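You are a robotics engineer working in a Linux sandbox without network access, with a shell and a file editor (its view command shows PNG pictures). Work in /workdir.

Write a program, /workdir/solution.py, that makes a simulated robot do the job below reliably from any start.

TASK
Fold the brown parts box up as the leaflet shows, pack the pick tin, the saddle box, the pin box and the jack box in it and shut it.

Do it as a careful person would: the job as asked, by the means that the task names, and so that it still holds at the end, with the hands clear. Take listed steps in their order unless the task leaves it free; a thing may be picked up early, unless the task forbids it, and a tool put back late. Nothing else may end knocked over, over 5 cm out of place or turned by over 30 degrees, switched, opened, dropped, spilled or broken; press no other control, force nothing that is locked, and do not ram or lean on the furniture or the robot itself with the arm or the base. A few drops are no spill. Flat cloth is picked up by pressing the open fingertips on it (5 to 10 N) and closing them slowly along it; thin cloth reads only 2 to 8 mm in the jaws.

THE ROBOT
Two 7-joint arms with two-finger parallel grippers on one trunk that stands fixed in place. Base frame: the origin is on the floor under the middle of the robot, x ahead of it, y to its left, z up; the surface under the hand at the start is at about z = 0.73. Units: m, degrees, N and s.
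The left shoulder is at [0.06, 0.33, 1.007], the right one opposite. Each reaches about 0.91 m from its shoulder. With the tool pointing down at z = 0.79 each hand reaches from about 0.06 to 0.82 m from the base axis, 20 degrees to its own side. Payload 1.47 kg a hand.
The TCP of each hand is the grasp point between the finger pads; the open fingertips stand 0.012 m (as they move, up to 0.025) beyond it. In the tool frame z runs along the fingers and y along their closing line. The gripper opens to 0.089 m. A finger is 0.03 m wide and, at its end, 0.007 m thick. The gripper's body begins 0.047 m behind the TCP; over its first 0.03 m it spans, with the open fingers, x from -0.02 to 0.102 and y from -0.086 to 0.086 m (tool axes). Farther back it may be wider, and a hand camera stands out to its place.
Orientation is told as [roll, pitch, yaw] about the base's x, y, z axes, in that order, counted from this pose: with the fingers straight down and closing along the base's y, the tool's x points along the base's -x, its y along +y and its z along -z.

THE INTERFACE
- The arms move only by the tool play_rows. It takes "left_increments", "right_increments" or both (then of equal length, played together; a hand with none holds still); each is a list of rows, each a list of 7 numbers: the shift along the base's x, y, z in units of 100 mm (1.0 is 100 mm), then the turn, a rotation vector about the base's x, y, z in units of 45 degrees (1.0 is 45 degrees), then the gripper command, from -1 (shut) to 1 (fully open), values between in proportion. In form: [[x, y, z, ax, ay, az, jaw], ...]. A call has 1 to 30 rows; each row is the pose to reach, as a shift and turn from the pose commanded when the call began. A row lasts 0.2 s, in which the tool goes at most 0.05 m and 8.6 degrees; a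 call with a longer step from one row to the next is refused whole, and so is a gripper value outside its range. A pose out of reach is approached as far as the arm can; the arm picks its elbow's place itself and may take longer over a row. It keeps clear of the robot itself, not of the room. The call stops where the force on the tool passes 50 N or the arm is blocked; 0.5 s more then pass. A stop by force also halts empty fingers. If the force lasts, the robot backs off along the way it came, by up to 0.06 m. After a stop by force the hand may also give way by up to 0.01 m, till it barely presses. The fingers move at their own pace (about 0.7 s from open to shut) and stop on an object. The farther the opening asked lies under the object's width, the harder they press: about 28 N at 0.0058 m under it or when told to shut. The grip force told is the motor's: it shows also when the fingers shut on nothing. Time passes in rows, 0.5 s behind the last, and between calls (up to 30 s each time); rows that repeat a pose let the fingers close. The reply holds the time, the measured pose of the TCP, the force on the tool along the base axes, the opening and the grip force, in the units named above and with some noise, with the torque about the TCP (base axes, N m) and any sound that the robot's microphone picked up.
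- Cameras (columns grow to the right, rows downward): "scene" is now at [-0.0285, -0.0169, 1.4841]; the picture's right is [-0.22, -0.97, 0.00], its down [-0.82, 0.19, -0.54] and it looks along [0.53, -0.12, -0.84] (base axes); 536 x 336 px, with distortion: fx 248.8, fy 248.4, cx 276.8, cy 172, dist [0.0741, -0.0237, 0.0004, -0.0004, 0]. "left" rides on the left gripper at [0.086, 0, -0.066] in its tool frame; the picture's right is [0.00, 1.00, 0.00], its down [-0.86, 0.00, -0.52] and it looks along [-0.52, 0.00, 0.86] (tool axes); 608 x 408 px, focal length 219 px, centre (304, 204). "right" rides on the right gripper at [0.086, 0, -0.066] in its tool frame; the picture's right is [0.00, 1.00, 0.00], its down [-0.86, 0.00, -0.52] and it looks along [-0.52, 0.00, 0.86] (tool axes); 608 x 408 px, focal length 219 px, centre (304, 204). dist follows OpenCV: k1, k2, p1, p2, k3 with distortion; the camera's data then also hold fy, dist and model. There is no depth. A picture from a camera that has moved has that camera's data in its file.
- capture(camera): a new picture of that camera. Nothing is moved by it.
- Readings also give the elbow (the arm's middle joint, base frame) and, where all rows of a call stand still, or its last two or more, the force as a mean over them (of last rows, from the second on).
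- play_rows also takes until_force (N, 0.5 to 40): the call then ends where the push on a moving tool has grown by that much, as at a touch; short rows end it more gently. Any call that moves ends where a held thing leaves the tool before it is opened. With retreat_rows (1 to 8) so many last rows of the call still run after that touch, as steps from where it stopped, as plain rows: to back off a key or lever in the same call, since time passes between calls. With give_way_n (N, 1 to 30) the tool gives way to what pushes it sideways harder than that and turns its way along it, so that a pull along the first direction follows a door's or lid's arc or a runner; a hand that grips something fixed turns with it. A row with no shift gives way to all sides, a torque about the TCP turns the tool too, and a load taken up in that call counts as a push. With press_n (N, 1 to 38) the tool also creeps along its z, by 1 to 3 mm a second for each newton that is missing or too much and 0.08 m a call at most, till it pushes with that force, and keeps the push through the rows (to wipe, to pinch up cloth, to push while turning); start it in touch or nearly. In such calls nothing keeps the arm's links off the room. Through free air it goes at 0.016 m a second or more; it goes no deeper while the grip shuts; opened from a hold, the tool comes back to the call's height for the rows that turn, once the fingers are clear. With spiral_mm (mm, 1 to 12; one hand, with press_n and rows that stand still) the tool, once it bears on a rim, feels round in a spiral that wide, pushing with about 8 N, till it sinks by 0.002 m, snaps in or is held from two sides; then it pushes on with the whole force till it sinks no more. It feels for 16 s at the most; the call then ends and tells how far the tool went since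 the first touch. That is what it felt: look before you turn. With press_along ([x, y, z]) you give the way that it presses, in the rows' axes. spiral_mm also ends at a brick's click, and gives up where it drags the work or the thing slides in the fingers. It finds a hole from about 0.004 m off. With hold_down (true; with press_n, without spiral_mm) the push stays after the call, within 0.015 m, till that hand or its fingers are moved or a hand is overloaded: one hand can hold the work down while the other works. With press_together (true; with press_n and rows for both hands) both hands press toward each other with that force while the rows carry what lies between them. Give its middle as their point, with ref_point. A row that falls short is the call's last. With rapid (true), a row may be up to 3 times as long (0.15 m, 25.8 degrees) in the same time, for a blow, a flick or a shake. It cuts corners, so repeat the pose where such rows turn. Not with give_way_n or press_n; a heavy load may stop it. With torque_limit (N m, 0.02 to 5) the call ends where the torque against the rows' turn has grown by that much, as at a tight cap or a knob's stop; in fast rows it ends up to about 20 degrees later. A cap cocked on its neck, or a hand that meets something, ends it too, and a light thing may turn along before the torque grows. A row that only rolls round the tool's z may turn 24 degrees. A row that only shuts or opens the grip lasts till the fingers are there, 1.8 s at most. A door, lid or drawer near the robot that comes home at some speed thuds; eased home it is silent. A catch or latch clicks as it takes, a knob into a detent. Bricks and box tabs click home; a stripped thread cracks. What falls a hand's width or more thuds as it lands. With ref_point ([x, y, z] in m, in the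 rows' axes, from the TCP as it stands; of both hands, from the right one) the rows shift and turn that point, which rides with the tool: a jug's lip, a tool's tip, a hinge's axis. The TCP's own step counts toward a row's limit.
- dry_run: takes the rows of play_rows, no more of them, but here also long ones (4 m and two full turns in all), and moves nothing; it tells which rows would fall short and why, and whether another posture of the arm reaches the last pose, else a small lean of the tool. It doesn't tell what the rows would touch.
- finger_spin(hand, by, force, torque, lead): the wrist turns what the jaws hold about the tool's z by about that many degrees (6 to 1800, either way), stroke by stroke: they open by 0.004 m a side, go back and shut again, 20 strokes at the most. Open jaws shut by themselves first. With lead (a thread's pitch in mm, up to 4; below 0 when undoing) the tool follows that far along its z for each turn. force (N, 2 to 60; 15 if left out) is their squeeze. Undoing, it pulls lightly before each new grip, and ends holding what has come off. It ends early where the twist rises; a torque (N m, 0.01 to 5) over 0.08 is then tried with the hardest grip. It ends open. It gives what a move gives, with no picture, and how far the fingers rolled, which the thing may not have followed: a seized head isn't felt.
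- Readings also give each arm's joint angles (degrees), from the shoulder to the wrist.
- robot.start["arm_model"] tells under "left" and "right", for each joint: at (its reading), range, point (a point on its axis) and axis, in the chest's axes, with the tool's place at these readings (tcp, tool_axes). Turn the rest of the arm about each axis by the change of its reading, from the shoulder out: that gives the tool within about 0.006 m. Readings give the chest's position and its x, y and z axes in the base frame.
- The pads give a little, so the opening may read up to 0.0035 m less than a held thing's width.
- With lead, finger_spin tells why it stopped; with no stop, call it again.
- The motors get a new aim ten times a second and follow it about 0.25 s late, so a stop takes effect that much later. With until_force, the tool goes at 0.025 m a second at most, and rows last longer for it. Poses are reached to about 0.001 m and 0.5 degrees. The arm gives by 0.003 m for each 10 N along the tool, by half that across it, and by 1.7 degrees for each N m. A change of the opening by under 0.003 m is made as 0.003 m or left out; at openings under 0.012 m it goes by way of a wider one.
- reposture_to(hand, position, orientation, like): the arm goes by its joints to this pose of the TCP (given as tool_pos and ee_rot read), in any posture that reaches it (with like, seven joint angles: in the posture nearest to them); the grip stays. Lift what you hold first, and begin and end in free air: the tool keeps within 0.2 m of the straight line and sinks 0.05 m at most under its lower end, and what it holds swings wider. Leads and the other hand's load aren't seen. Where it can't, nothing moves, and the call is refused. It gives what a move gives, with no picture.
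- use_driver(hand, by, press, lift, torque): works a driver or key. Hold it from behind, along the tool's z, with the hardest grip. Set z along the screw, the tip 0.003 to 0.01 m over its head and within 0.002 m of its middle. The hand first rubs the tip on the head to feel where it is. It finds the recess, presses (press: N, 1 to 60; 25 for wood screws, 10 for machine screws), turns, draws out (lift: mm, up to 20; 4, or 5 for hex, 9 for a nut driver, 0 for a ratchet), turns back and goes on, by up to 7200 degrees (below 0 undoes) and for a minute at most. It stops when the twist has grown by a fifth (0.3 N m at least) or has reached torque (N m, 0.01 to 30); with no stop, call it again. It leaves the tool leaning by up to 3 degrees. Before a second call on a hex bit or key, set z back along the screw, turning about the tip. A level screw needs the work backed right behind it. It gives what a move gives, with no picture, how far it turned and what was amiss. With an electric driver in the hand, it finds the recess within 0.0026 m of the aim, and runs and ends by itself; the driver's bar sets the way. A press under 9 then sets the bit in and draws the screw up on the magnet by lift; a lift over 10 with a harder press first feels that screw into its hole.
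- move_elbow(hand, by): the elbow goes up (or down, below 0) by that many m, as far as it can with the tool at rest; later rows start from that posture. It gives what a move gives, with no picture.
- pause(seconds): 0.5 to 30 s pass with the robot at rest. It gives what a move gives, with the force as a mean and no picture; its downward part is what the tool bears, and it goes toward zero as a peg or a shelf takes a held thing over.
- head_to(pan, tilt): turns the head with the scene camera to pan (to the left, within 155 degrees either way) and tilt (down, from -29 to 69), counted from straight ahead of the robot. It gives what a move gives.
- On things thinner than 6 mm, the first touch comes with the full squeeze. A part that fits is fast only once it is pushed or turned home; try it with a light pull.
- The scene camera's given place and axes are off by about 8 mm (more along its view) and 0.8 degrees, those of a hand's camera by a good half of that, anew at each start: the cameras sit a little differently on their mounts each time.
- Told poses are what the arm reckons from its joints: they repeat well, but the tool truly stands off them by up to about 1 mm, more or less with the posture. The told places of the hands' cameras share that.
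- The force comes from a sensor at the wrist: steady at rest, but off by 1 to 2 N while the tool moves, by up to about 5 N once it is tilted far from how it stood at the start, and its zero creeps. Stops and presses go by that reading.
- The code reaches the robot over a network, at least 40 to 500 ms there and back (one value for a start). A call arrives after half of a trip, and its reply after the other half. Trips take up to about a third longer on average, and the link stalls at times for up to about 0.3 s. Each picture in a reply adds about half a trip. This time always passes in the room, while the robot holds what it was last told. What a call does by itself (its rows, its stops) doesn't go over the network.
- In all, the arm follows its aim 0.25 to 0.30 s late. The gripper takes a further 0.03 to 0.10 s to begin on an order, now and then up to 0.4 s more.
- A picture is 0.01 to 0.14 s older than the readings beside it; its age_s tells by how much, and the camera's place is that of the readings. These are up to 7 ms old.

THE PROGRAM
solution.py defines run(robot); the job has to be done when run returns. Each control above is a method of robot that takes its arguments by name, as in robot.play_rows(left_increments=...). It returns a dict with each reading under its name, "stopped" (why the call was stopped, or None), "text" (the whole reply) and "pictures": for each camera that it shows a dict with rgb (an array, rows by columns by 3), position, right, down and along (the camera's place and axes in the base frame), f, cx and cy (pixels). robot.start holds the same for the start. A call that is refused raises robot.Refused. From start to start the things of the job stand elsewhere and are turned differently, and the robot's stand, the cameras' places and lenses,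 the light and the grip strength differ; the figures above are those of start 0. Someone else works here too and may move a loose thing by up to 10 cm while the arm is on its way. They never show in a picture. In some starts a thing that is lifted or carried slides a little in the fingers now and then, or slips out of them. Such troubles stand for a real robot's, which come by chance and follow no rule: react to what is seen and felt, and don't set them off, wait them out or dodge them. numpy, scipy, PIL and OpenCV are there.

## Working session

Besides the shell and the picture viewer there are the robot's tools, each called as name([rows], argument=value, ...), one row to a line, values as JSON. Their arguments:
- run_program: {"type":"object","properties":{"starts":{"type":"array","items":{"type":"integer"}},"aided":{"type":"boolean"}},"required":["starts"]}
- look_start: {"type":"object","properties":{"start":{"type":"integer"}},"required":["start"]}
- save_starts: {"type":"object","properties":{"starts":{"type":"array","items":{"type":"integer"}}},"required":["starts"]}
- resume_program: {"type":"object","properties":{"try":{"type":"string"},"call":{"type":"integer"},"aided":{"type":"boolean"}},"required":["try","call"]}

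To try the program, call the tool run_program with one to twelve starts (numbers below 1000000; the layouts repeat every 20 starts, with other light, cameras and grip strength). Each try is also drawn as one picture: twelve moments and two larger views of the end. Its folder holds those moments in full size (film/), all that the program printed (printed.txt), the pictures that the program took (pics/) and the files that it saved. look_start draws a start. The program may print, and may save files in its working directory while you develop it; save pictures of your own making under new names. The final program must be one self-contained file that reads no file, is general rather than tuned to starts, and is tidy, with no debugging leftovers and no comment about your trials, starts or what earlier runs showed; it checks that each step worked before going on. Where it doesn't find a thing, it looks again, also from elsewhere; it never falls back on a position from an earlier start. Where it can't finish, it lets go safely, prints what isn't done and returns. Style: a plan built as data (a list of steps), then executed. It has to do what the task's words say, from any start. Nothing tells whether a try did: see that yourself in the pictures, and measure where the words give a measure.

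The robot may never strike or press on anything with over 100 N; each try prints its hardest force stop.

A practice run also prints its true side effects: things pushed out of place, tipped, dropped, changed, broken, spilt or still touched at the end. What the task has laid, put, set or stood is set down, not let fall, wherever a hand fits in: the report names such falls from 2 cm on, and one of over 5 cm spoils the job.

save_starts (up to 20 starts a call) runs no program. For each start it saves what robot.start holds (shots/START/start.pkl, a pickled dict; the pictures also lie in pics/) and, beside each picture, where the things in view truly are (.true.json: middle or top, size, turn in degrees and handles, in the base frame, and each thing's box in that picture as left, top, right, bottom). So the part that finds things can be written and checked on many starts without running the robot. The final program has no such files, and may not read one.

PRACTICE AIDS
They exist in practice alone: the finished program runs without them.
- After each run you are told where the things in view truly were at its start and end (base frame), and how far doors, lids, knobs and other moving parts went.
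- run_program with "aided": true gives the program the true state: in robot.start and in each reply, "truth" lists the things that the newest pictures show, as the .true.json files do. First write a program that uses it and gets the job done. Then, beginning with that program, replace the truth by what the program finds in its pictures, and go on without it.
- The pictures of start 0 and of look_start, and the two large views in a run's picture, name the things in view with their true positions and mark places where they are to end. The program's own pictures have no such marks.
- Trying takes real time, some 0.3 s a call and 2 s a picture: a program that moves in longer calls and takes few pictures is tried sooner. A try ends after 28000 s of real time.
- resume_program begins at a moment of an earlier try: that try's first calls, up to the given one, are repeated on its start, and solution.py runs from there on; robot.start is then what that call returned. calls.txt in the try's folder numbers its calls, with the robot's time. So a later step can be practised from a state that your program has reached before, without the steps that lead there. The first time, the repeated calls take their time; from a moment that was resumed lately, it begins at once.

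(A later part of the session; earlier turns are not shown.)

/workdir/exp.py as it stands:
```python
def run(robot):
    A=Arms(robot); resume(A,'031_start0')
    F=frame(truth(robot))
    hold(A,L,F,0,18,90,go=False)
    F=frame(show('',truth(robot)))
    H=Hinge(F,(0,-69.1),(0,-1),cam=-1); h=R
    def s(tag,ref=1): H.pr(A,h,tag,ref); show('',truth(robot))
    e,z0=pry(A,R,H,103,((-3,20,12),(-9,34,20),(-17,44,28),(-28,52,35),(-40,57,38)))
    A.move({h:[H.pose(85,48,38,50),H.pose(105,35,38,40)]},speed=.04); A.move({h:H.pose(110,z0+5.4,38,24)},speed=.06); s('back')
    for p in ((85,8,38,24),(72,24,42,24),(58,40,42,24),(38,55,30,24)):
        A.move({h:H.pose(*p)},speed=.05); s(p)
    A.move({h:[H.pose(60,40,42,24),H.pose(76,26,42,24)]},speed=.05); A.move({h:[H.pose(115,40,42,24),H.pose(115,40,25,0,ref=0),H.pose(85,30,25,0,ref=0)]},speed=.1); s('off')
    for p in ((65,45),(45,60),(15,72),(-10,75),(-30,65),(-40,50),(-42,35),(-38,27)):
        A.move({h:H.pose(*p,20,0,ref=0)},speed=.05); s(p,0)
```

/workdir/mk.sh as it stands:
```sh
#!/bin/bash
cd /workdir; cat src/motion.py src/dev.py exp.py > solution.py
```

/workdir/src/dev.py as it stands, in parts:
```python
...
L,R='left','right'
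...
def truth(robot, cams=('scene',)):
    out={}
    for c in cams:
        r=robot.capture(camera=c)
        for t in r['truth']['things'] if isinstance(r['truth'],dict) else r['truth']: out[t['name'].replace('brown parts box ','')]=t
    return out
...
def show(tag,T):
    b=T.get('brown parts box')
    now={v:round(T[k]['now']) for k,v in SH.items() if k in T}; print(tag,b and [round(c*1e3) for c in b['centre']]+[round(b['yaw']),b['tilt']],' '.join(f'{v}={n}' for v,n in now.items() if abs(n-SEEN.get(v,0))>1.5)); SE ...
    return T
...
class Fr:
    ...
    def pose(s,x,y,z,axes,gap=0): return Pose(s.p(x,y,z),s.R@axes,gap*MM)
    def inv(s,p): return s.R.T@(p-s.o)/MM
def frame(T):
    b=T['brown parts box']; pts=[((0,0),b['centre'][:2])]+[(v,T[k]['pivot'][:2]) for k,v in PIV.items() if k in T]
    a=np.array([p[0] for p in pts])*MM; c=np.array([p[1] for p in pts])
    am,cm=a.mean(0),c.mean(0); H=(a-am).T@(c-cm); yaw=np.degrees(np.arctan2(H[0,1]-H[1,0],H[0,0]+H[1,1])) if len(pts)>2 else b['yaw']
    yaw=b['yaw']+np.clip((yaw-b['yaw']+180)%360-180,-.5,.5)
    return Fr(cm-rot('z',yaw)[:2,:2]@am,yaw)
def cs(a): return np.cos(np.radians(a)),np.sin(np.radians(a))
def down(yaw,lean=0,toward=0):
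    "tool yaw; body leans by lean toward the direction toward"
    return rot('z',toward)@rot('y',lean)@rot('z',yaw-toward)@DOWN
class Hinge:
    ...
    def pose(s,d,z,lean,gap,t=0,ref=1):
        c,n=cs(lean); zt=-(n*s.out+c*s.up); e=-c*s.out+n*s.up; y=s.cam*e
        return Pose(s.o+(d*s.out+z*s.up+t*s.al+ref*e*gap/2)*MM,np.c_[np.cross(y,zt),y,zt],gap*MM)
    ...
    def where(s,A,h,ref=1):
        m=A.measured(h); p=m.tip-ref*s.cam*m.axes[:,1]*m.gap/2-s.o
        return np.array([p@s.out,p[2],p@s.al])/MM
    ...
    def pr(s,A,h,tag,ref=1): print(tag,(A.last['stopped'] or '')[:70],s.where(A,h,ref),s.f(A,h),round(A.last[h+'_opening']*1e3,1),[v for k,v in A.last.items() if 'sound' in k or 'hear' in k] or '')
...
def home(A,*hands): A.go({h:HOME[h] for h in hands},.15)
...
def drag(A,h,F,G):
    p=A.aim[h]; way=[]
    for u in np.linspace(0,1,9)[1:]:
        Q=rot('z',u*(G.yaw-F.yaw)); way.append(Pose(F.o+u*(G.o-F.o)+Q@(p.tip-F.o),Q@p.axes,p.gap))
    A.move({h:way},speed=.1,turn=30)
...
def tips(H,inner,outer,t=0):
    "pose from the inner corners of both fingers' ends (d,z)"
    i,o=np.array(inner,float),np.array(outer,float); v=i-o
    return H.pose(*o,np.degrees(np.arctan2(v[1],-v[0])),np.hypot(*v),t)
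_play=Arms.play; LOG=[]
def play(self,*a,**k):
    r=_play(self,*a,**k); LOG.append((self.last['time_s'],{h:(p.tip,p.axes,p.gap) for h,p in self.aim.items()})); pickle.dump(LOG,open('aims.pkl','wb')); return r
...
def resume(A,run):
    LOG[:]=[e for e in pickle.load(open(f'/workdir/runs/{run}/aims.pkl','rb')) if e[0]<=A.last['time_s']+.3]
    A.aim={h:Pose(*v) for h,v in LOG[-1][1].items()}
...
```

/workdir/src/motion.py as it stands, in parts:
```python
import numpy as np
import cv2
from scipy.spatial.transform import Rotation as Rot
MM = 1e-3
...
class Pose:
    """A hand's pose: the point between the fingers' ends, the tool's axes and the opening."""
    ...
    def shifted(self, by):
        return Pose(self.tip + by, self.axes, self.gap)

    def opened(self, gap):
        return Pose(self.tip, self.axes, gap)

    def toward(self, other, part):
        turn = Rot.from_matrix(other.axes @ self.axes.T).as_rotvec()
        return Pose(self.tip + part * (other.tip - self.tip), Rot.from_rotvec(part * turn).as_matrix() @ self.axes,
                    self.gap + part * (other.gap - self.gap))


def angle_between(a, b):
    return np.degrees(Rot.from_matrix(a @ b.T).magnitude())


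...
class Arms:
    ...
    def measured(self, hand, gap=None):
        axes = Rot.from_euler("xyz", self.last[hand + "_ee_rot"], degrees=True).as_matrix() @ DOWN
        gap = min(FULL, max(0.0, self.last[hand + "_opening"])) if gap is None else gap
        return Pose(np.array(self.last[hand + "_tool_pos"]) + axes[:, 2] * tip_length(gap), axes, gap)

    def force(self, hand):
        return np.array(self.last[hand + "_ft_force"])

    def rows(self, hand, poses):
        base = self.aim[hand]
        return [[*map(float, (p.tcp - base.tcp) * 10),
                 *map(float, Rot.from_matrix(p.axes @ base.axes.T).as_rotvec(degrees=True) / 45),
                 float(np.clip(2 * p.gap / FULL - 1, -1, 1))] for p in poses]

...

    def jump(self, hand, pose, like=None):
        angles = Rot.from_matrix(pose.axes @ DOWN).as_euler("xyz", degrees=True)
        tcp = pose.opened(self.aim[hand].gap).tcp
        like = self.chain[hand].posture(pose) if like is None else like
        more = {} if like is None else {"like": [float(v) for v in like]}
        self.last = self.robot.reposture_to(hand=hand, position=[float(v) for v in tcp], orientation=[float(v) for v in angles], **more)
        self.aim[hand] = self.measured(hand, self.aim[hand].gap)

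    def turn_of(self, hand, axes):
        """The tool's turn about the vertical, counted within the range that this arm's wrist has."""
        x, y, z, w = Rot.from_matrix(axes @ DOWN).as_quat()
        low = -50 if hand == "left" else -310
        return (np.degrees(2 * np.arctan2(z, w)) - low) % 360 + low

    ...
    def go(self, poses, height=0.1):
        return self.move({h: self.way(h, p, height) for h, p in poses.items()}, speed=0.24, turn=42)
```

resume_program(try="031_start0", call=95, aided=true)

```text
start 0: the program ran to its end; ended at 225 s after 41 calls; force stops 0; side effects: parts box is still touched; picture: runs/036_start0/film.png
truly, at the start (base frame, m): brown parts box middle [0.424, 0.0, 0.731], turned -104.0 degrees; pick tin middle [0.458, -0.197, 0.738], turned 12.0 degrees; brown parts box inside top [0.425, -0.001, 0.733], turned -104.0 degrees; saddle box middle [0.362, -0.173, 0.738], turned 10.0 degrees; pin box middle [0.55, -0.21, 0.738], turned -13.0 degrees; jack box middle [0.416, -0.293, 0.739], turned -17.0 degrees; brown parts box left side middle [0.45, 0.108, 0.731], turned to 0.0 degrees (shut 90.0, open 0.0); brown parts box left back ear middle [0.541, 0.085, 0.731], turned to 0.0 degrees (shut 90.0, open 0.0); brown parts box back wall middle [0.515, -0.022, 0.731], turned to -0.0 degrees (shut 90.0, open 0.0); brown parts box left front ear middle [0.358, 0.13, 0.731], turned to -0.0 degrees (shut 90.0, open 0.0); brown parts box front wall middle [0.332, 0.022, 0.731], turned to -0.0 degrees (shut 90.0, open 0.0); brown parts box wall top middle [0.305, 0.029, 0.731], turned to -0.0 degrees (shut 90.0, open 0.0); thumb nut middle [0.508, -0.572, 0.896], turned -90.0 degrees; brown parts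 box left lid wing middle [0.627, 0.053, 0.731], turned to 0.0 degrees (shut 90.0, open 0.0); brown parts box lid middle [0.601, -0.044, 0.731], turned to -0.0 degrees (shut 90.0, open 0.0); brown parts box right side middle [0.397, -0.108, 0.731], turned to 0.0 degrees (shut 90.0, open 0.0)
truly, at the end (base frame, m): brown parts box middle [0.455, 0.019, 0.731], turned -1.0 degrees; brown parts box inside top [0.455, 0.02, 0.733], turned -1.0 degrees; brown parts box front wall middle [0.454, -0.075, 0.731], turned to -0.0 degrees (shut 90.0, open 0.0); brown parts box right front ear middle [0.516, -0.058, 0.759], turned to 69.0 degrees (shut 90.0, open 0.0); brown parts box left front ear middle [0.392, -0.056, 0.759], turned to 71.3 degrees (shut 90.0, open 0.0); brown parts box back wall middle [0.457, 0.112, 0.731], turned to 0.0 degrees (shut 90.0, open 0.0); brown parts box right back ear middle [0.518, 0.09, 0.758], turned to 77.3 degrees (shut 90.0, open 0.0); brown parts box left back ear middle [0.394, 0.09, 0.759], turned to 78.9 degrees (shut 90.0, open 0.0); brown parts box right side middle [0.544, 0.017, 0.756], turned to 84.5 degrees (shut 90.0, open 0.0); brown parts box wall top middle [0.454, -0.103, 0.732], turned to 0.3 degrees (shut 90.0, open 0.0); brown parts box left side middle [0.366, 0.02, 0.756], turned to 83.0 degrees (shut 90.0, open 0.0); brown parts box inner wall middle [0.454, -0.131, 0.732], turned to 0.4 degrees (shut 90.0, open 0.0); brown parts box lid middle [0.458, 0.201, 0.732], turned to -0.0 degrees (shut 90.0, open 0.0); brown parts box right lid wing middle [0.558, 0.203, 0.732], turned to 0.2 degrees (shut 90.0, open 0.0); brown parts box left lid wing middle [0.357, 0.205, 0.732], turned to 0.0 degrees (shut 90.0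, open 0.0); brown parts box lid flap middle [0.459, 0.285, 0.732], turned to -0.0 degrees (shut 90.0, open 0.0)
truly, parts that move: brown parts box left side turns from 90 (shut) to 0 (open) degrees: 0 at the start, 0 to 83 on the way, 83 at the end; brown parts box left back ear turns from 90 (shut) to 0 (open) degrees: 0 at the start, 0 to 79 on the way, 78.9 at the end; brown parts box back wall turns from 90 (shut) to 0 (open) degrees: -0 at the start, -0 to 0.1 on the way, 0 at the end; brown parts box left front ear turns from 90 (shut) to 0 (open) degrees: -0 at the start, -0 to 71.4 on the way, 71.3 at the end; brown parts box front wall turns from 90 (shut) to 0 (open) degrees: -0 at the start, -0 to 0.9 on the way, -0 at the end; brown parts box wall top turns from 90 (shut) to 0 (open) degrees: -0 at the start, -0 to 1.1 on the way, 0.3 at the end; brown parts box left lid wing turns from 90 (shut) to 0 (open) degrees: 0 at the start, 0 to 0 on the way, 0 at the end; brown parts box lid turns from 90 (shut) to 0 (open) degrees: -0 at the start, -0.1 to -0 on the way, -0 at the end
hold [ 2.6 17.7  7. ] [ 0.8 -0.9 18.5]
 [456, 16, 731, -1, 0] LS=83 RS=84 LFE=71 RFE=69 LBE=79 RBE=77
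edge  [101.    0.8   0.2] [ 7.5  1.2 -0.1] 51.2 
STOP 201 stopped in row 3 (right hand): the held thing left the tool; the commanded pose is now the measured one
top stopped in row 3 (right hand): the held thing left the tool; the comma [99.6  3.4  0.7] [ 0.5 -0.2  0.6] 49.7 
 [455, 18, 731, -1, 0] 
back  [110.3   5.6  -0.1] [-0.3  0.   0.6] 23.7 
 [455, 18, 731, -1, 0] 
(85, 8, 38, 24)  [84.7  7.8 -0.5] [-0.   0.1  0.1] 23.7 
 [455, 19, 731, -1, 0] 
(72, 24, 42, 24)  [72.1 23.9 -0.3] [0.3 0.1 0.6] 23.7 
 [455, 19, 731, -1, 0] 
(58, 40, 42, 24)  [57.9 39.6 -0.5] [0.1 0.3 0.2] 23.7 
 [455, 19, 731, -1, 0] 
(38, 55, 30, 24)  [38.4 54.8  0.4] [-0.2  0.   0.1] 23.7 
 [455, 19, 731, -1, 0] 
off  [85.1 29.9 -0.4] [-0.   0.   0.5] 0.0 
 [455, 19, 731, -1, 0] 
(65, 45)  [64.3 45.6  0.6] [-0.1  0.2  0.2] 0.0 
 [455, 19, 731, -1, 0] 
(45, 60)  [44.7 59.5 -0.4] [0.1 0.  0.4] 0.0 
 [455, 19, 731, -1, 0] 
(15, 72)  [14.9 71.9 -0. ] [-0.4  0.1  0.3] 0.0 
 [455, 19, 731, -1, 0] 
(-10, 75)  [-10.9  75.4  -0.4] [0.1 0.  0.4] 0.0 
 [455, 19, 731, -1, 0] 
(-30, 65)  [-30.1  64.4  -0.3] [-0.1  0.   0.3] 0.0 
 [455, 19, 731, -1, 0] 
(-40, 50)  [-39.8  49.6  -0.6] [ 0.1 -0.3 -0.1] 0.0 
 [455, 19, 731, -1, 0] 
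(-42, 35)  [-42.1  34.9   0.5] [-0.1 -0.1  0.4] 0.0 
 [455, 19, 731, -1, 0] 
(-38, 27)  [-37.8  27.2  -0.2] [-0.1  0.   0.7] 0.0 
 [455, 19, 731, -1, 0]
```

```bash
cd /workdir
python3 - <<'E'
s=open('/workdir/src/motion.py').read()
a=s.index("    def play(self"); b=s.index("    def jump(")
s=s[:a]+'''    def play(self, poses, holding=False, **options):
        """Plays poses as rows and returns why they stopped early, if they did."""
        done, count = 0, len(next(iter(poses.values())))
        while done < count:
            part = {h: p[done:done + 30] for h, p in poses.items()}
            self.last = self.robot.play_rows(**{h + "_increments": self.rows(h, p) for h, p in part.items()}, **options)
            short = [v for k, v in self.last.items() if "out of reach" in k]
            why = self.last["stopped"] or (short[0] if short else None)
            for h, p in part.items():
                self.aim[h] = self.measured(h, p[-1].gap) if why or "press_n" in options else p[-1]
            if why and "left the tool" in why and not holding and not options:
                done += int(re.search(r"row (\\d+)", why).group(1))
                rest = {h: p[min(done, count - 1):] for h, p in poses.items()}
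                lead = self.between({h: [self.aim[h], p[0]] for h, p in rest.items()}, 0.1, 30)
                return self.play({h: lead[h] + p[1:] for h, p in rest.items()})
            if why:
                print("STOP", round(self.last["time_s"]), why[:150])
                return why
            done += 30
        return None

    @staticmethod
    def between(ways, speed, turn):
        poses = {h: [] for h in ways}
        for i in range(len(next(iter(ways.values()))) - 1):
            seconds = max(max(np.linalg.norm(w[i + 1].tcp - w[i].tcp) / speed, np.linalg.norm(w[i + 1].tip - w[i].tip) / speed,
                              angle_between(w[i + 1].axes, w[i].axes) / turn,
                              abs(w[i + 1].gap - w[i].gap) / 0.1) for w in ways.values())
            n = max(1, int(np.ceil(seconds / 0.2 - 1e-6)))
            for h, w in ways.items():
                poses[h] += [w[i].toward(w[i + 1], (k + 1) / n) for k in range(n)]
        return poses

    def move(self, ways, speed=0.2, turn=40.0, rest=0, wait=0, **options):
        ways = {h: w if isinstance(w, list) else [w] for h, w in ways.items()}
        length = max(len(w) for w in ways.values())
        poses = self.between({h: [self.aim[h]] + w + [w[-1]] * (length - len(w)) for h, w in ways.items()}, speed, turn)
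        return self.play({h: [self.aim[h]] * wait + p + [p[-1]] * rest for h, p in poses.items()}, **options)

'''+s[b:]
s=s.replace("import numpy as np\n","import re\n\nimport numpy as np\n",1)
open('/workdir/src/motion.py','w').write(s)
E
cat >> src/dev.py <<'E'
def pry(A,h,H,w,path,n=8,t=0):
    g=50; e=w+4
    A.go({h:H.pose(w+6,20,3,g,t)},.08); A.move({h:[H.pose(w+6,8,3,g,t),H.pose(w+6,-2,3,g,t)]},speed=.04); z0=H.where(A,h)[1]
    A.move({h:H.pose(e,z0,3,g,t)})
    why=A.move({h:[H.pose(e+d,z0+z,l,g,t) for d,z,l in path]},speed=.02,wait=8,press_n=n,press_along=list(-H.out)); H.pr(A,h,'top'); show('',truth(A.robot))
    assert not why
    return z0
E
sed -i 's/hold(A,L,F,0,18,90,go=False)/hold(A,L,F,0,18,90,go=False,deep=16)/; s/e,z0=pry(A,R,H,103,.*/z0=pry(A,R,H,103,((-3,20,10),(-10,36,18),(-22,49,27),(-36,56,35)))/' exp.py; ./mk.sh
```

```text
(no output)
```

resume_program(try="031_start0", call=95, aided=true)

```text
start 0: the program ran to its end; ended at 228 s after 40 calls; force stops 0; side effects: parts box is still touched; parts box inner is still touched; picture: runs/037_start0/film.png
truly, at the start (base frame, m): brown parts box middle [0.424, 0.0, 0.731], turned -104.0 degrees; pick tin middle [0.458, -0.197, 0.738], turned 12.0 degrees; brown parts box inside top [0.425, -0.001, 0.733], turned -104.0 degrees; saddle box middle [0.362, -0.173, 0.738], turned 10.0 degrees; pin box middle [0.55, -0.21, 0.738], turned -13.0 degrees; jack box middle [0.416, -0.293, 0.739], turned -17.0 degrees; brown parts box left side middle [0.45, 0.108, 0.731], turned to 0.0 degrees (shut 90.0, open 0.0); brown parts box left back ear middle [0.541, 0.085, 0.731], turned to 0.0 degrees (shut 90.0, open 0.0); brown parts box back wall middle [0.515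, -0.022, 0.731], turned to -0.0 degrees (shut 90.0, open 0.0); brown parts box left front ear middle [0.358, 0.13, 0.731], turned to -0.0 degrees (shut 90.0, open 0.0); brown parts box front wall middle [0.332, 0.022, 0.731], turned to -0.0 degrees (shut 90.0, open 0.0); brown parts box wall top middle [0.305, 0.029, 0.731], turned to -0.0 degrees (shut 90.0, open 0.0); thumb nut middle [0.508, -0.572, 0.896], turned -90.0 degrees; brown parts box left lid wing middle [0.627, 0.053, 0.731], turned to 0.0 degrees (shut 90.0, open 0.0); brown parts box lid middle [0.601, -0.044, 0.731], turned to -0.0 degrees (shut 90.0, open 0.0); brown parts box right side middle [0.397, -0.108, 0.731], turned to 0.0 degrees (shut 90.0, open 0.0)
truly, at the end (base frame, m): brown parts box middle [0.457, 0.017, 0.731], turned -1.0 degrees; brown parts box inside top [0.457, 0.019, 0.733], turned -1.0 degrees; brown parts box inner wall middle [0.457, -0.028, 0.762], turned to 38.3 degrees (shut 90.0, open 0.0); brown parts box wall top middle [0.456, -0.048, 0.78], turned to 98.5 degrees (shut 90.0, open 0.0); brown parts box front wall middle [0.456, -0.052, 0.756], turned to 90.5 degrees (shut 90.0, open 0.0); brown parts box right front ear middle [0.514, -0.049, 0.756], turned to 90.0 degrees (shut 90.0, open 0.0); brown parts box left front ear middle [0.399, -0.048, 0.756], turned to 90.0 degrees (shut 90.0, open 0.0); brown parts box back wall middle [0.458, 0.111, 0.731], turned to 0.2 degrees (shut 90.0, open 0.0); brown parts box left back ear middle [0.398, 0.089, 0.756], turned to 78.9 degrees (shut 90.0, open 0.0); brown parts box right back ear middle [0.517, 0.088, 0.756], turned to 77.3 degrees (shut 90.0, open 0.0); brown parts box right side middle [0.544, 0.016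, 0.756], turned to 90.0 degrees (shut 90.0, open 0.0); brown parts box left side middle [0.371, 0.018, 0.756], turned to 90.0 degrees (shut 90.0, open 0.0); brown parts box lid middle [0.459, 0.199, 0.732], turned to -0.2 degrees (shut 90.0, open 0.0); brown parts box right lid wing middle [0.559, 0.201, 0.732], turned to 0.2 degrees (shut 90.0, open 0.0); brown parts box left lid wing middle [0.359, 0.203, 0.732], turned to 0.0 degrees (shut 90.0, open 0.0); brown parts box lid flap middle [0.46, 0.283, 0.732], turned to -0.0 degrees (shut 90.0, open 0.0)
truly, parts that move: brown parts box left side turns from 90 (shut) to 0 (open) degrees: 0 at the start, 0 to 90 on the way, 90 at the end; brown parts box left back ear turns from 90 (shut) to 0 (open) degrees: 0 at the start, 0 to 79 on the way, 78.9 at the end; brown parts box back wall turns from 90 (shut) to 0 (open) degrees: -0 at the start, -0 to 0.2 on the way, 0.2 at the end; brown parts box left front ear turns from 90 (shut) to 0 (open) degrees: -0 at the start, -0 to 97.8 on the way, 90 at the end; brown parts box front wall turns from 90 (shut) to 0 (open) degrees: -0 at the start, -0 to 90.5 on the way, 90.5 at the end; brown parts box wall top turns from 90 (shut) to 0 (open) degrees: -0 at the start, -0 to 98.5 on the way, 98.5 at the end; brown parts box left lid wing turns from 90 (shut) to 0 (open) degrees: 0 at the start, 0 to 0 on the way, 0 at the end; brown parts box lid turns from 90 (shut) to 0 (open) degrees: -0 at the start, -0.2 to -0 on the way, -0.2 at the end
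hold [ 3.3 16.8  6.9] [ 0.5 -1.9 25. ]
 [457, 15, 731, -1, 0] LS=83 RS=84 LFE=71 RFE=69 LBE=79 RBE=77
top  [62.8 56.4  0.6] [-0.2 -0.1 -0.1] 49.7 
 [457, 16, 731, -1, 0] WT=10 IW=-2
back  [109.8   5.6  -0.1] [-0.4  0.4  0.3] 23.7 
 [457, 16, 731, -1, 0] 
(85, 8, 38, 24)  [84.9  8.2 -0.6] [ 0.8 -0.1  0.6] 23.7 
 [457, 17, 731, -1, 0] FW=3 WT=16 IW=3
(72, 24, 42, 24)  [72.5 24.3 -0.2] [ 2.1 -0.6  0.2] 24.1 
 [457, 17, 731, -1, 0] FW=11 WT=22 IW=6
(58, 40, 42, 24)  [60.1 39.7 -0.6] [ 3.8 -0.4  0.3] 24.1 
 [457, 17, 731, -1, 0] FW=21 WT=25 IW=8
(38, 55, 30, 24)  [39.6 55.7 -0.6] [3.7 0.7 0.2] 24.1 
 [457, 17, 731, -1, 0] LS=78 RS=77 LFE=75 RFE=74 FW=45 WT=23 IW=6
off  [90.6 31.1 -0.2] [ 8.9  5.2 -3.2] 0.0 
 [457, 17, 731, -1, 0] LFE=71 RFE=69 FW=3 WT=33 IW=13
(65, 45)  [67.1 46.9  0.6] [3.5 3.8 0.1] 0.0 
 [457, 17, 731, -1, 0] FW=5 WT=58
(45, 60)  [46.2 60.5  0.3] [ 2.5  3.3 -1.2] 0.0 
 [457, 17, 731, -1, 0] FW=19 WT=65
(15, 72)  [15.3 72.2 -0.3] [2.5 1.  0.3] 0.0 
 [457, 17, 731, -1, 0] LS=76 RS=75 LFE=73 RFE=72 FW=43 WT=68 IW=11
(-10, 75)  [-10.2  75.3  -0.6] [1.7 0.9 0.1] 0.0 
 [457, 17, 731, -1, 0] LFE=82 RFE=81 FW=65 WT=65 IW=9
(-30, 65)  [-30.8  66.9  -0.1] [ 0.8  4.  -0.1] 0.0 
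 [457, 17, 731, -1, 0] LS=78 RS=78 LFE=98 RFE=99 FW=80 WT=68
(-40, 50)  [-40.9  51.5  -0.3] [ 0.3  3.6 -0.9] 0.0 
 [457, 17, 731, -1, 0] LS=88 RS=89 LFE=92 RFE=91 FW=88 WT=86 IW=12
(-42, 35)  [-43.4  39.5   0.5] [ 0.1  7.7 -0.4] 0.0 
 [457, 17, 731, -1, 0] LS=90 LFE=90 FW=90 WT=98 IW=18
(-38, 27)  [-41.3  31.3   0.7] [-2.5  7.7  0.4] 0.0 
 [457, 17, 731, -1, 0] IW=38
```

```bash
cd /workdir && cat > exp.py <<'E'
def run(robot):
    A=Arms(robot); resume(A,'037_start0')
    F=frame(truth(robot))
    H=Hinge(F,(0,-69.1),(0,-1),cam=-1); h=R
    def s(tag,ref=1): H.pr(A,h,tag,ref); show('',truth(robot))
    A.move({h:H.pose(-33,21,15,0,ref=0)},speed=.04,rest=10); s('more',0)
    A.move({h:[H.pose(*p,20,0,ref=0) for p in ((-42,35),(-40,50),(-30,65),(-10,80),(15,85),(40,85))]},speed=.05); s('rel',0)
    A.move({h:[H.pose(70,90,30,0,ref=0),H.pose(62,55,50,80)]},speed=.12)
    A.move({h:H.pose(32,28,50,80)},speed=.06); s('straddle')
    for p in ((16,33,50,80),(1,36,50,80),(1,34,48,58)):
        A.move({h:H.pose(*p)},speed=.04); s(p)
    for i,o in (((-43,53),(1,22)),((-41,32),(1,17)),((-28,18),(1,15)),((-16,15),(1,15)),((-9,15),(1.5,15)),((-4,15),(-3,15))):
        A.move({h:tips(H,i,o)},speed=.04,turn=25); s(i)
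    print([k for k in A.last if k not in robot.start])
    A.move({h:H.pose(-3.5,15,0,40,ref=0)},speed=.04); s('open')
E
./mk.sh
```

```text
(no output)
```

resume_program(try="037_start0", call=135, aided=true)

```text
start 0: the program ran to its end; ended at 253 s after 29 calls; force stops 0; side effects: parts box is still touched; parts box inner is still touched; picture: runs/038_start0/film.png
truly, at the start (base frame, m): brown parts box middle [0.424, 0.0, 0.731], turned -104.0 degrees; pick tin middle [0.458, -0.197, 0.738], turned 12.0 degrees; brown parts box inside top [0.425, -0.001, 0.733], turned -104.0 degrees; saddle box middle [0.362, -0.173, 0.738], turned 10.0 degrees; pin box middle [0.55, -0.21, 0.738], turned -13.0 degrees; jack box middle [0.416, -0.293, 0.739], turned -17.0 degrees; brown parts box left side middle [0.45, 0.108, 0.731], turned to 0.0 degrees (shut 90.0, open 0.0); brown parts box left back ear middle [0.541, 0.085, 0.731], turned to 0.0 degrees (shut 90.0, open 0.0); brown parts box back wall middle [0.515, -0.022, 0.731], turned to -0.0 degrees (shut 90.0, open 0.0); brown parts box left front ear middle [0.358, 0.13, 0.731], turned to -0.0 degrees (shut 90.0, open 0.0); brown parts box front wall middle [0.332, 0.022, 0.731], turned to -0.0 degrees (shut 90.0, open 0.0); brown parts box wall top middle [0.305, 0.029, 0.731], turned to -0.0 degrees (shut 90.0, open 0.0); thumb nut middle [0.508, -0.572, 0.896], turned -90.0 degrees; brown parts box left lid wing middle [0.627, 0.053, 0.731], turned to 0.0 degrees (shut 90.0, open 0.0); brown parts box lid middle [0.601, -0.044, 0.731], turned to -0.0 degrees (shut 90.0, open 0.0); brown parts box right side middle [0.397, -0.108, 0.731], turned to 0.0 degrees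 (shut 90.0, open 0.0)
truly, at the end (base frame, m): brown parts box middle [0.458, 0.014, 0.731], turned -1.0 degrees; brown parts box inside top [0.458, 0.016, 0.733], turned -1.0 degrees; saddle box middle [0.33, -0.341, 0.738], turned 0.0 degrees; jack box middle [0.416, -0.293, 0.739], turned -17.0 degrees; brown parts box wall top middle [0.457, -0.053, 0.78], turned to 93.2 degrees (shut 90.0, open 0.0); brown parts box front wall middle [0.457, -0.056, 0.756], turned to 88.4 degrees (shut 90.0, open 0.0); brown parts box inner wall middle [0.457, -0.038, 0.759], turned to 58.6 degrees (shut 90.0, open 0.0); brown parts box left front ear middle [0.4, -0.051, 0.756], turned to 89.5 degrees (shut 90.0, open 0.0); brown parts box right front ear middle [0.514, -0.053, 0.756], turned to 89.5 degrees (shut 90.0, open 0.0); brown parts box back wall middle [0.459, 0.108, 0.731], turned to 0.0 degrees (shut 90.0, open 0.0); brown parts box left back ear middle [0.399, 0.086, 0.756], turned to 78.9 degrees (shut 90.0, open 0.0); brown parts box right back ear middle [0.518, 0.085, 0.756], turned to 77.3 degrees (shut 90.0, open 0.0); brown parts box left side middle [0.371, 0.015, 0.756], turned to 89.9 degrees (shut 90.0, open 0.0); brown parts box right side middle [0.544, 0.013, 0.756], turned to 89.9 degrees (shut 90.0, open 0.0); brown parts box lid middle [0.46, 0.196, 0.732], turned to -0.0 degrees (shut 90.0, open 0.0); brown parts box left lid wing middle [0.359, 0.2, 0.732], turned to 0.0 degrees (shut 90.0, open 0.0)
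truly, parts that move: brown parts box left side turns from 90 (shut) to 0 (open) degrees: 0 at the start, 0 to 90.1 on the way, 89.9 at the end; brown parts box left back ear turns from 90 (shut) to 0 (open) degrees: 0 at the start, 0 to 79 on the way, 78.9 at the end; brown parts box back wall turns from 90 (shut) to 0 (open) degrees: -0 at the start, -0 to 0.2 on the way, 0 at the end; brown parts box left front ear turns from 90 (shut) to 0 (open) degrees: -0 at the start, -0 to 97.8 on the way, 89.5 at the end; brown parts box front wall turns from 90 (shut) to 0 (open) degrees: -0 at the start, -0 to 90.5 on the way, 88.4 at the end; brown parts box wall top turns from 90 (shut) to 0 (open) degrees: -0 at the start, -0 to 98.5 on the way, 93.2 at the end; brown parts box left lid wing turns from 90 (shut) to 0 (open) degrees: 0 at the start, 0 to 0 on the way, 0 at the end; brown parts box lid turns from 90 (shut) to 0 (open) degrees: -0 at the start, -0.2 to -0 on the way, -0 at the end
more  [-36.9  24.2  -0.2] [-3.   5.  -0.4] 0.0 
 [457, 17, 731, -1, 0] LS=90 RS=90 LFE=90 RFE=90 LBE=79 RBE=77 FW=90 WT=98 IW=51
rel  [39.6 85.1 -1. ] [0.1 0.2 0.2] 0.0 
 [457, 17, 731, -1, 0] LS=88 RS=88 LFE=85 RFE=85 FW=47 WT=55 IW=25
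straddle  [32.2 27.9 -0.8] [-0.1  0.1  0.3] 80.3 
 [457, 17, 731, -1, 0] 
(16, 33, 50, 80)  [16.  33.5 -0.3] [ 1.  -0.5  1.2] 80.3 
 [457, 17, 731, -1, 0] RS=86 FW=63
(1, 36, 50, 80)  [ 2.3 36.5 -0.4] [ 2.4 -0.9  0.9] 80.9 
 [457, 17, 731, -1, 0] LS=86 LFE=89 RFE=89 FW=86
(1, 34, 48, 58)  [ 1.2 35.1 -0.7] [2.2 1.1 1.2] 58.0 
 [457, 17, 731, -1, 0] 
(-43, 53)  [ 1.5 23.3 -0.2] [1.5 1.4 0.2] 54.0 
 [457, 17, 731, -1, 0] WT=67 IW=28
(-41, 32)  [ 1.2 17.6 -0.5] [-0.6  1.2  0.6] 45.2 
 [457, 17, 731, -1, 0] LS=88 RS=88 WT=84 IW=36
(-28, 18)  [ 1.2 16.4  0.2] [ 0.7  3.4 -0.4] 30.0 
 [457, 17, 731, -1, 0] LS=90 RS=90 FW=88 WT=96 IW=50
(-16, 15)  [ 1.  16.7  0.6] [-2.4  3.9 -1.2] 21.6 
 [458, 17, 731, -1, 0] IW=62
(-9, 15)  [ 3.4 16.8  0.8] [-3.6  1.9  1.3] 21.2 
 [458, 14, 732, -1, 0] IW=65
(-4, 15)  [ 3.9 16.9  0.8] [-3.   3.5  1.4] 21.2 
 [458, 14, 731, -1, 0] WT=94
["right joints allow a turn about the tool's z of"]
open  [16.1 15.   0.3] [-1.8  1.5  1.4] 40.4 
 [458, 14, 731, -1, 0] IW=59
```

```bash
cd /workdir
tail -6 runs/038_start0/calls.txt; cat > exp.py <<'E'
def run(robot):
    A=Arms(robot); resume(A,'038_start0')
    F=frame(truth(robot))
    H=Hinge(F,(0,-69.1),(0,-1),cam=-1); h=R
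    def s(tag,ref=1): H.pr(A,h,tag,ref); show('',truth(robot))
    d=H.where(A,h,0)[0]; print(A.last['right_finger_force'])
    A.move({h:H.pose(d,15,0,0,ref=0)},rest=10); s('sq'); print(A.last['right_finger_force'])
    for l in (6,-4,10,-4,12,0):
        d=H.where(A,h,0)[0]
        A.move({h:H.pose(d,15,l,0,ref=0)},turn=15,rest=1); s(l)
        if 'click' in A.last['text']: print(A.last['text'])
    A.move({h:H.pose(-8,15,0,60,ref=0)},speed=.04); s('open')
E
./mk.sh
```

```text
159 250.7 s play_rows
160 250.8 s capture
161 251.6 s play_rows
162 251.7 s capture
163 253.1 s play_rows
164 253.2 s capture
```

resume_program(try="038_start0", call=162, aided=true)

```text
start 0: the program ran to its end; ended at 268 s after 17 calls; force stops 0; side effects: parts box is still touched; picture: runs/039_start0/film.png
truly, at the start (base frame, m): brown parts box middle [0.424, 0.0, 0.731], turned -104.0 degrees; pick tin middle [0.458, -0.197, 0.738], turned 12.0 degrees; brown parts box inside top [0.425, -0.001, 0.733], turned -104.0 degrees; saddle box middle [0.362, -0.173, 0.738], turned 10.0 degrees; pin box middle [0.55, -0.21, 0.738], turned -13.0 degrees; jack box middle [0.416, -0.293, 0.739], turned -17.0 degrees; brown parts box left side middle [0.45, 0.108, 0.731], turned to 0.0 degrees (shut 90.0, open 0.0); brown parts box left back ear middle [0.541, 0.085, 0.731], turned to 0.0 degrees (shut 90.0, open 0.0); brown parts box back wall middle [0.515, -0.022, 0.731], turned to -0.0 degrees (shut 90.0, open 0.0); brown parts box left front ear middle [0.358, 0.13, 0.731], turned to -0.0 degrees (shut 90.0, open 0.0); brown parts box front wall middle [0.332, 0.022, 0.731], turned to -0.0 degrees (shut 90.0, open 0.0); brown parts box wall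 top middle [0.305, 0.029, 0.731], turned to -0.0 degrees (shut 90.0, open 0.0); thumb nut middle [0.508, -0.572, 0.896], turned -90.0 degrees; brown parts box left lid wing middle [0.627, 0.053, 0.731], turned to 0.0 degrees (shut 90.0, open 0.0); brown parts box lid middle [0.601, -0.044, 0.731], turned to -0.0 degrees (shut 90.0, open 0.0); brown parts box right side middle [0.397, -0.108, 0.731], turned to 0.0 degrees (shut 90.0, open 0.0)
truly, at the end (base frame, m): brown parts box middle [0.458, 0.015, 0.731], turned -1.0 degrees; brown parts box inside top [0.458, 0.017, 0.733], turned -1.0 degrees; saddle box middle [0.33, -0.341, 0.738], turned 0.0 degrees; jack box middle [0.416, -0.293, 0.739], turned -17.0 degrees; brown parts box inner wall middle [0.457, -0.047, 0.757], turned to 98.4 degrees (shut 90.0, open 0.0); brown parts box front wall middle [0.457, -0.054, 0.756], turned to 89.5 degrees (shut 90.0, open 0.0); brown parts box wall top middle [0.457, -0.051, 0.781], turned to 80.7 degrees (shut 90.0, open 0.0); brown parts box right front ear middle [0.514, -0.052, 0.756], turned to 89.6 degrees (shut 90.0, open 0.0); brown parts box back wall middle [0.46, 0.109, 0.731], turned to 0.0 degrees (shut 90.0, open 0.0); brown parts box left back ear middle [0.4, 0.087, 0.756], turned to 78.9 degrees (shut 90.0, open 0.0); brown parts box right back ear middle [0.519, 0.086, 0.756], turned to 77.2 degrees (shut 90.0, open 0.0); brown parts box left side middle [0.372, 0.016, 0.756], turned to 89.9 degrees (shut 90.0, open 0.0); brown parts box right side middle [0.545, 0.014, 0.756], turned to 89.9 degrees (shut 90.0, open 0.0); brown parts box lid middle [0.461, 0.197, 0.732], turned to -0.0 degrees (shut 90.0, open 0.0); brown parts box left lid wing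 middle [0.361, 0.202, 0.732], turned to 0.0 degrees (shut 90.0, open 0.0); brown parts box lid flap middle [0.462, 0.281, 0.732], turned to -0.0 degrees (shut 90.0, open 0.0)
truly, parts that move: brown parts box left side turns from 90 (shut) to 0 (open) degrees: 0 at the start, 0 to 90.1 on the way, 89.9 at the end; brown parts box left back ear turns from 90 (shut) to 0 (open) degrees: 0 at the start, 0 to 78.9 on the way, 78.9 at the end; brown parts box back wall turns from 90 (shut) to 0 (open) degrees: -0 at the start, -0.8 to 0.4 on the way, 0 at the end; brown parts box left front ear turns from 90 (shut) to 0 (open) degrees: -0 at the start, -0 to -0 on the way, -0 at the end; brown parts box front wall turns from 90 (shut) to 0 (open) degrees: -0 at the start, -0 to 90.5 on the way, 89.5 at the end; brown parts box wall top turns from 90 (shut) to 0 (open) degrees: -0 at the start, -0 to 98.5 on the way, 80.7 at the end; brown parts box left lid wing turns from 90 (shut) to 0 (open) degrees: 0 at the start, 0 to 0 on the way, 0 at the end; brown parts box lid turns from 90 (shut) to 0 (open) degrees: -0 at the start, -0.2 to -0 on the way, -0 at the end
26.1
sq  [ 0.6 16.8  1.4] [ 1.8  8.8 -3. ] 20.0 
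 [458, 14, 731, 0, 0] LS=90 RS=90 RFE=90 LBE=79 RBE=77 FW=89 WT=89 IW=74
23.2
6  [-0.  16.8  1.5] [ 3.2  9.9 -1.9] 15.6 
 [459, 15, 731, 0, 0] WT=76 IW=94
-4  [ 0.  17.8  1.8] [ 2.3  6.9 -1.1] 15.6 
 [459, 15, 732, 0, 0] WT=72 IW=99
10  [-0.3 16.   2. ] [0.3 6.9 1.7] 12.3 
 [459, 15, 734, 0, 2] WT=70 IW=109
-4  [-0.5 17.4  1.6] [ 2.9  6.3 -1.6] 10.0 ['click, click']
 [459, 15, 732, -1, 0] WT=80 IW=101
time_s: 262.1
left_tool_pos: [0.4585, 0.0428, 0.7607]
left_ee_rot: [1.5, -18.0, -91.2]
left_ft_force: [0.9, 1.0, 3.3]
left_wrist_torque: [0.08, 0.04, 0.0]
left_opening: 0.0
left_finger_force: 21.8
left_joint angles: [9.6, 22.7, 23.4, 132.7, 21.0, 17.0, 100.0]
left_elbow: [0.2119, 0.2831, 1.259]
right_tool_pos: [0.4585, -0.0485, 0.772]
right_ee_rot: [2.6, 0.3, 179.3]
right_ft_force: [-1.6, -2.9, 6.3]
right_wrist_torque: [0.82, 0.37, 0.26]
right_opening: 0.01
right_finger_force: 27.8
right_joint angles: [-83.7, -46.7, 115.3, 119.4, 52.7, 52.4, 1.7]
right_elbow: [0.0819, -0.098, 1.1922]
right joints allow a turn about the tool's z of: [180.0, -210.0]
chest position: [-0.0002, -0.0001, 1.0072]
chest axes: [[1.0, 0.0, 0.0001], [0.0, 1.0, 0.0001], [-0.0001, -0.0001, 1.0]]
head pan, tilt: [-13.0, 57.2]
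heard: click, click
12  [ 0.5 14.8  1.8] [-3.4  4.2  2.1] 13.3 
 [459, 14, 734, -1, 3] 
0  [ 0.  15.2  0.9] [ 1.9  2.3 -0.6] 9.6 
 [458, 15, 731, -1, 0] 
open  [22.1 14.6  0.5] [ 0.2 -0.5  0.5] 60.5 
 [458, 15, 731, -1, 0] IW=98
```

```bash
cd /workdir
python3 - <<'E'
s=open('/workdir/src/motion.py').read()
s=s.replace('''            for h, p in part.items():
                self.aim[h] = self.measured(h, p[-1].gap) if why or "press_n" in options else p[-1]
''','''            for h, p in part.items():
                self.aim[h] = self.measured(h, p[-1].gap) if why or "press_n" in options else p[-1]
            if self.last["stopped"]:
                self.aim = {h: self.measured(h, p.gap) for h, p in self.aim.items()}
''')
open('/workdir/src/motion.py','w').write(s)
E
cat >> src/dev.py <<'E'
def hold(A,h,F,x,y,toward,yaw=None,lean=18,n=28,go=True,height=.1):
    ax=down(toward+180 if yaw is None else yaw,lean,toward); z=3+15*cs(lean)[1]
    A.go({h:F.pose(x,y,z+6,ax)},height)
    A.move({h:[F.pose(x,y,z,ax),F.pose(x,y,z-n/2,ax)]},speed=.03,rest=2)
    A.move({h:A.aim[h].shifted(A.force(h)*[1,1,0]/1600)},rest=1); keep=A.aim[h]
    A.play({h:[A.aim[h]]*3},press_n=n,press_along=[0,0,-1],hold_down=True); print('hold',F.inv(A.measured(h).tip),F.R.T@A.force(h))
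def swing(p,o,axis,a):
    Q=Rot.from_rotvec(np.array(axis)*np.radians(a)).as_matrix(); return Pose(o+Q@(p.tip-o),Q@p.axes,p.gap)
def crease(A,h,H,w,top=155,t=0,n=12,wait=4):
    z0=pry(A,h,H,w,[(w*(cs(a)[0]-1),w*cs(a)[1],3+.7*a) for a in (12,24,36,48)],n=n,t=t)
    def arc(a,r,lean,gap=24): return H.pose(r*cs(a)[0]+1.5*cs(a)[1],1.5+r*cs(a)[1]-1.5*cs(a)[0],lean,gap,t)
    A.move({h:[arc(40,w-2,38,50),arc(30,w+12,38,40)]},speed=.04); A.move({h:H.pose(w+7,z0+5.4,38,24,t)},speed=.06); show('set',truth(A.robot))
    r=w*.55
    A.move({h:[H.pose(w-12,z0+5.4,38,24,t)]+[arc(a,q,l) for a,q,l in ((25,w-13,38),(40,w-16,38),(60,r,28),(80,r,10),(98,r,-8))]},speed=.04); show('ramp',truth(A.robot))
    A.move({h:[arc(a,q,l) for a,q,l in ((80,r,10),(60,r,28),(40,r,38))]},speed=.05)
    A.move({h:[arc(40,w+14,38),H.pose(w+16,22,20,0,t,ref=0),H.pose(w+6,14,20,0,t,ref=0)]},speed=.08)
    q=w*.72
    def pin(a): c,s_=cs(a); return H.pose(q*c+4*s_+4,1.5+q*s_-1.5*c+1,15,0,t,ref=0)
    way=[H.pose(24,20,18,0,t,ref=0),H.pose(10,q,15,0,t,ref=0)]+[pin(a) for a in np.linspace(110,top,4)]
    A.move({h:way},speed=.05); A.robot.pause(seconds=wait); H.pr(A,h,'pin',0); show('',truth(A.robot))
    A.move({h:way[-2::-1]+[H.pose(30,30,15,0,t,ref=0)]},speed=.025); show('done',truth(A.robot))
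E
cat > exp.py <<'E'
def run(robot):
    A=Arms(robot)
    A.aim={L:A.measured(L,0),R:A.measured(R,.06)}
    F=frame(truth(robot))
    A.move({h:A.aim[h].shifted([0,0,.07]) for h in (L,R)},speed=.1); home(A,R)
    H=Hinge(F,(0,-69.1),(0,-1),cam=-1)
    A.go({L:H.pose(-3.5,62,0,36,ref=0)}); A.move({L:[H.pose(-3.5,22,0,36,ref=0),H.pose(-3.5,22,0,0,ref=0)]},speed=.08,rest=1); print(A.turn_of(L,A.aim[L].axes),A.last['left_opening'])
    p=A.aim[L]; o=F.p(0,69.1,1.5); ax=-F.R[:,0]
    A.move({L:[swing(p,o,ax,a) for a in range(10,91,10)]},speed=.1,turn=25,rest=10); print(A.force(L)); show('up',truth(robot))
    A.move({L:[swing(p,o,ax,a) for a in (80,70,60,50,40)]},speed=.08,turn=20); print(A.force(L)); show('back',truth(robot))
    G=Fr((.58,.03),90); drag(A,L,F,G)
    q=A.aim[L].opened(.04); A.move({L:[q,q.shifted(-.06*q.axes[:,2])]},speed=.08); home(A,L)
    T=show('pose3',truth(robot)); print({k:T[k]['pivot'] for k in T if 'lid' in k or 'back wall' in k})
    hold(A,R,G,30,185,-90)
    crease(A,L,Hinge(G,(-82,196),(-1,0),cam=-1),41,top=125)
E
./mk.sh
```

```text
(no output)
```

resume_program(try="039_start0", call=179, aided=true)

```text
start 0: the program crashed; ended at 301 s after 13 calls; force stops 0; side effects: none; picture: runs/040_start0/film.png
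truly, at the start (base frame, m): brown parts box middle [0.424, 0.0, 0.731], turned -104.0 degrees; pick tin middle [0.458, -0.197, 0.738], turned 12.0 degrees; brown parts box inside top [0.425, -0.001, 0.733], turned -104.0 degrees; saddle box middle [0.362, -0.173, 0.738], turned 10.0 degrees; pin box middle [0.55, -0.21, 0.738], turned -13.0 degrees; jack box middle [0.416, -0.293, 0.739], turned -17.0 degrees; brown parts box left side middle [0.45, 0.108, 0.731], turned to 0.0 degrees (shut 90.0, open 0.0); brown parts box left back ear middle [0.541, 0.085, 0.731], turned to 0.0 degrees (shut 90.0, open 0.0); brown parts box back wall middle [0.515, -0.022, 0.731], turned to -0.0 degrees (shut 90.0, open 0.0); brown parts box left front ear middle [0.358, 0.13, 0.731], turned to -0.0 degrees (shut 90.0, open 0.0); brown parts box front wall middle [0.332, 0.022, 0.731], turned to -0.0 degrees (shut 90.0, open 0.0); brown parts box wall top middle [0.305, 0.029, 0.731], turned to -0.0 degrees (shut 90.0, open 0.0); thumb nut middle [0.508, -0.572, 0.896], turned -90.0 degrees; brown parts box left lid wing middle [0.627, 0.053, 0.731], turned to 0.0 degrees (shut 90.0, open 0.0); brown parts box lid middle [0.601, -0.044, 0.731], turned to -0.0 degrees (shut 90.0, open 0.0); brown parts box right side middle [0.397, -0.108, 0.731], turned to 0.0 degrees (shut 90.0, open 0.0)
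truly, at the end (base frame, m): brown parts box middle [0.576, 0.03, 0.731], turned 89.0 degrees; pick tin middle [0.329, -0.421, 0.738], turned 0.0 degrees; brown parts box inside top [0.574, 0.03, 0.733], turned 89.0 degrees; saddle box middle [0.33, -0.341, 0.738], turned 0.0 degrees; pin box middle [0.419, -0.401, 0.738], turned 0.0 degrees; jack box middle [0.416, -0.293, 0.739], turned -17.0 degrees; brown parts box right lid wing middle [0.408, 0.133, 0.789], turned to 0.3 degrees (shut 90.0, open 0.0); folded teal t-shirt middle [0.533, 0.533, 0.761], turned -89.0 degrees; brown parts box left lid wing middle [0.405, -0.068, 0.789], turned to 0.4 degrees (shut 90.0, open 0.0); slide stand middle [0.293, 0.55, 0.759], turned -90.0 degrees; folded teal t-shirt middle [0.536, 0.537, 0.74], turned -91.0 degrees; brown parts box right back ear middle [0.507, 0.091, 0.757], turned to 81.3 degrees (shut 90.0, open 0.0); brown parts box lid flap middle [0.339, 0.033, 0.834], turned to 0.3 degrees (shut 90.0, open 0.0); brown parts box right side middle [0.577, 0.117, 0.756], turned to 88.6 degrees (shut 90.0, open 0.0); brown parts box lid middle [0.409, 0.032, 0.788], turned to 7.2 degrees (shut 90.0, open 0.0); brown parts box back wall middle [0.485, 0.031, 0.742], turned to 25.8 degrees (shut 90.0, open 0.0)
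truly, parts that move: brown parts box left side turns from 90 (shut) to 0 (open) degrees: 0 at the start, 0 to 90 on the way, 88.6 at the end; brown parts box left back ear turns from 90 (shut) to 0 (open) degrees: 0 at the start, 0 to 87.3 on the way, 81.3 at the end; brown parts box back wall turns from 90 (shut) to 0 (open) degrees: -0 at the start, -0.8 to 63.7 on the way, 25.8 at the end; brown parts box left front ear turns from 90 (shut) to 0 (open) degrees: -0 at the start, -0 to -0 on the way, -0 at the end; brown parts box front wall turns from 90 (shut) to 0 (open) degrees: -0 at the start, -0 to 90.5 on the way, 89.6 at the end; brown parts box wall top turns from 90 (shut) to 0 (open) degrees: -0 at the start, -0 to 94.2 on the way, 75.9 at the end; brown parts box left lid wing turns from 90 (shut) to 0 (open) degrees: 0 at the start, 0 to 0.4 on the way, 0.4 at the end; brown parts box lid turns from 90 (shut) to 0 (open) degrees: -0 at the start, -0.1 to 7.3 on the way, 7.2 at the end
179.27227471629286 0.0096
[-1.6  1.4  7.4]
up [458, 112, 793, -2, 64] LS=89 RS=89 RFE=90 LBE=87 RBE=87 FW=90 WT=76 IW=104 BW=64 LID=7
[0.8 1.2 3.5]
back [459, 31, 772, -1, 36] LBE=84 RBE=84 BW=36
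pose3 [576, 30, 731, 89, 0] RBE=81 BW=26
Traceback (most recent call last):
  File "solution.py", line 360, in run
    T=show('pose3',truth(robot)); print({k:T[k]['pivot'] for k in T if 'lid' in k or 'back wall' in k})
                                           ~~~~^^^^^^^^^
KeyError: 'pivot'
```

```bash
cd /workdir
cat >> src/dev.py <<'E'
def tipped(F,p,tau,phi,push=0,r=15):
    "grip pose p with the tray tipped by tau and the tool by phi"
    o=F.p(0,69.1,1.5); ax=-F.R[:,0]; g=p.tip-r*MM*p.axes[:,2]
    c=swing(Pose(g,p.axes,0),o,ax,tau).tip; c=c+(o-c)/np.linalg.norm(o-c)*push*MM; axes=swing(p,o,ax,phi).axes
    return Pose(c+r*MM*axes[:,2],axes,0)
E
cat > exp.py <<'E'
def run(robot):
    A=Arms(robot)
    A.aim={L:A.measured(L,0),R:A.measured(R,.06)}
    F=frame(truth(robot))
    A.move({h:A.aim[h].shifted([0,0,.07]) for h in (L,R)},speed=.1); home(A,R)
    H=Hinge(F,(0,-69.1),(0,-1),cam=-1)
    A.go({L:H.pose(-3.5,62,0,36,ref=0)}); A.move({L:[H.pose(-3.5,10,0,36,ref=0),H.pose(-3.5,10,0,0,ref=0)]},speed=.08,rest=1)
    p=A.aim[L]
    def s(tag): print(A.force(L),A.last['left_wrist_torque'],A.last['left_opening'],end=' '); show(tag,truth(robot))
    for t in ((15,17,0),(30,35,0),(45,53,0),(60,70,3),(75,83,6),(90,90,6)):
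        A.move({L:tipped(F,p,*t)},speed=.1,turn=25); s(t)
    robot.pause(seconds=4)
    A.move({L:[tipped(F,p,*t) for t in ((80,83,3),(65,68,0),(50,50,0))]},speed=.08,turn=20); s('back')
    G=Fr((.58,.03),90); drag(A,L,F,G)
    q=A.aim[L].opened(.04); A.move({L:[q,q.shifted(-.06*q.axes[:,2])]},speed=.08); home(A,L)
    T=show('pose3',truth(robot)); print({k:T[k].get('pivot') for k in T if 'lid' in k or 'back wall' in k})
E
./mk.sh
```

```text
(no output)
```

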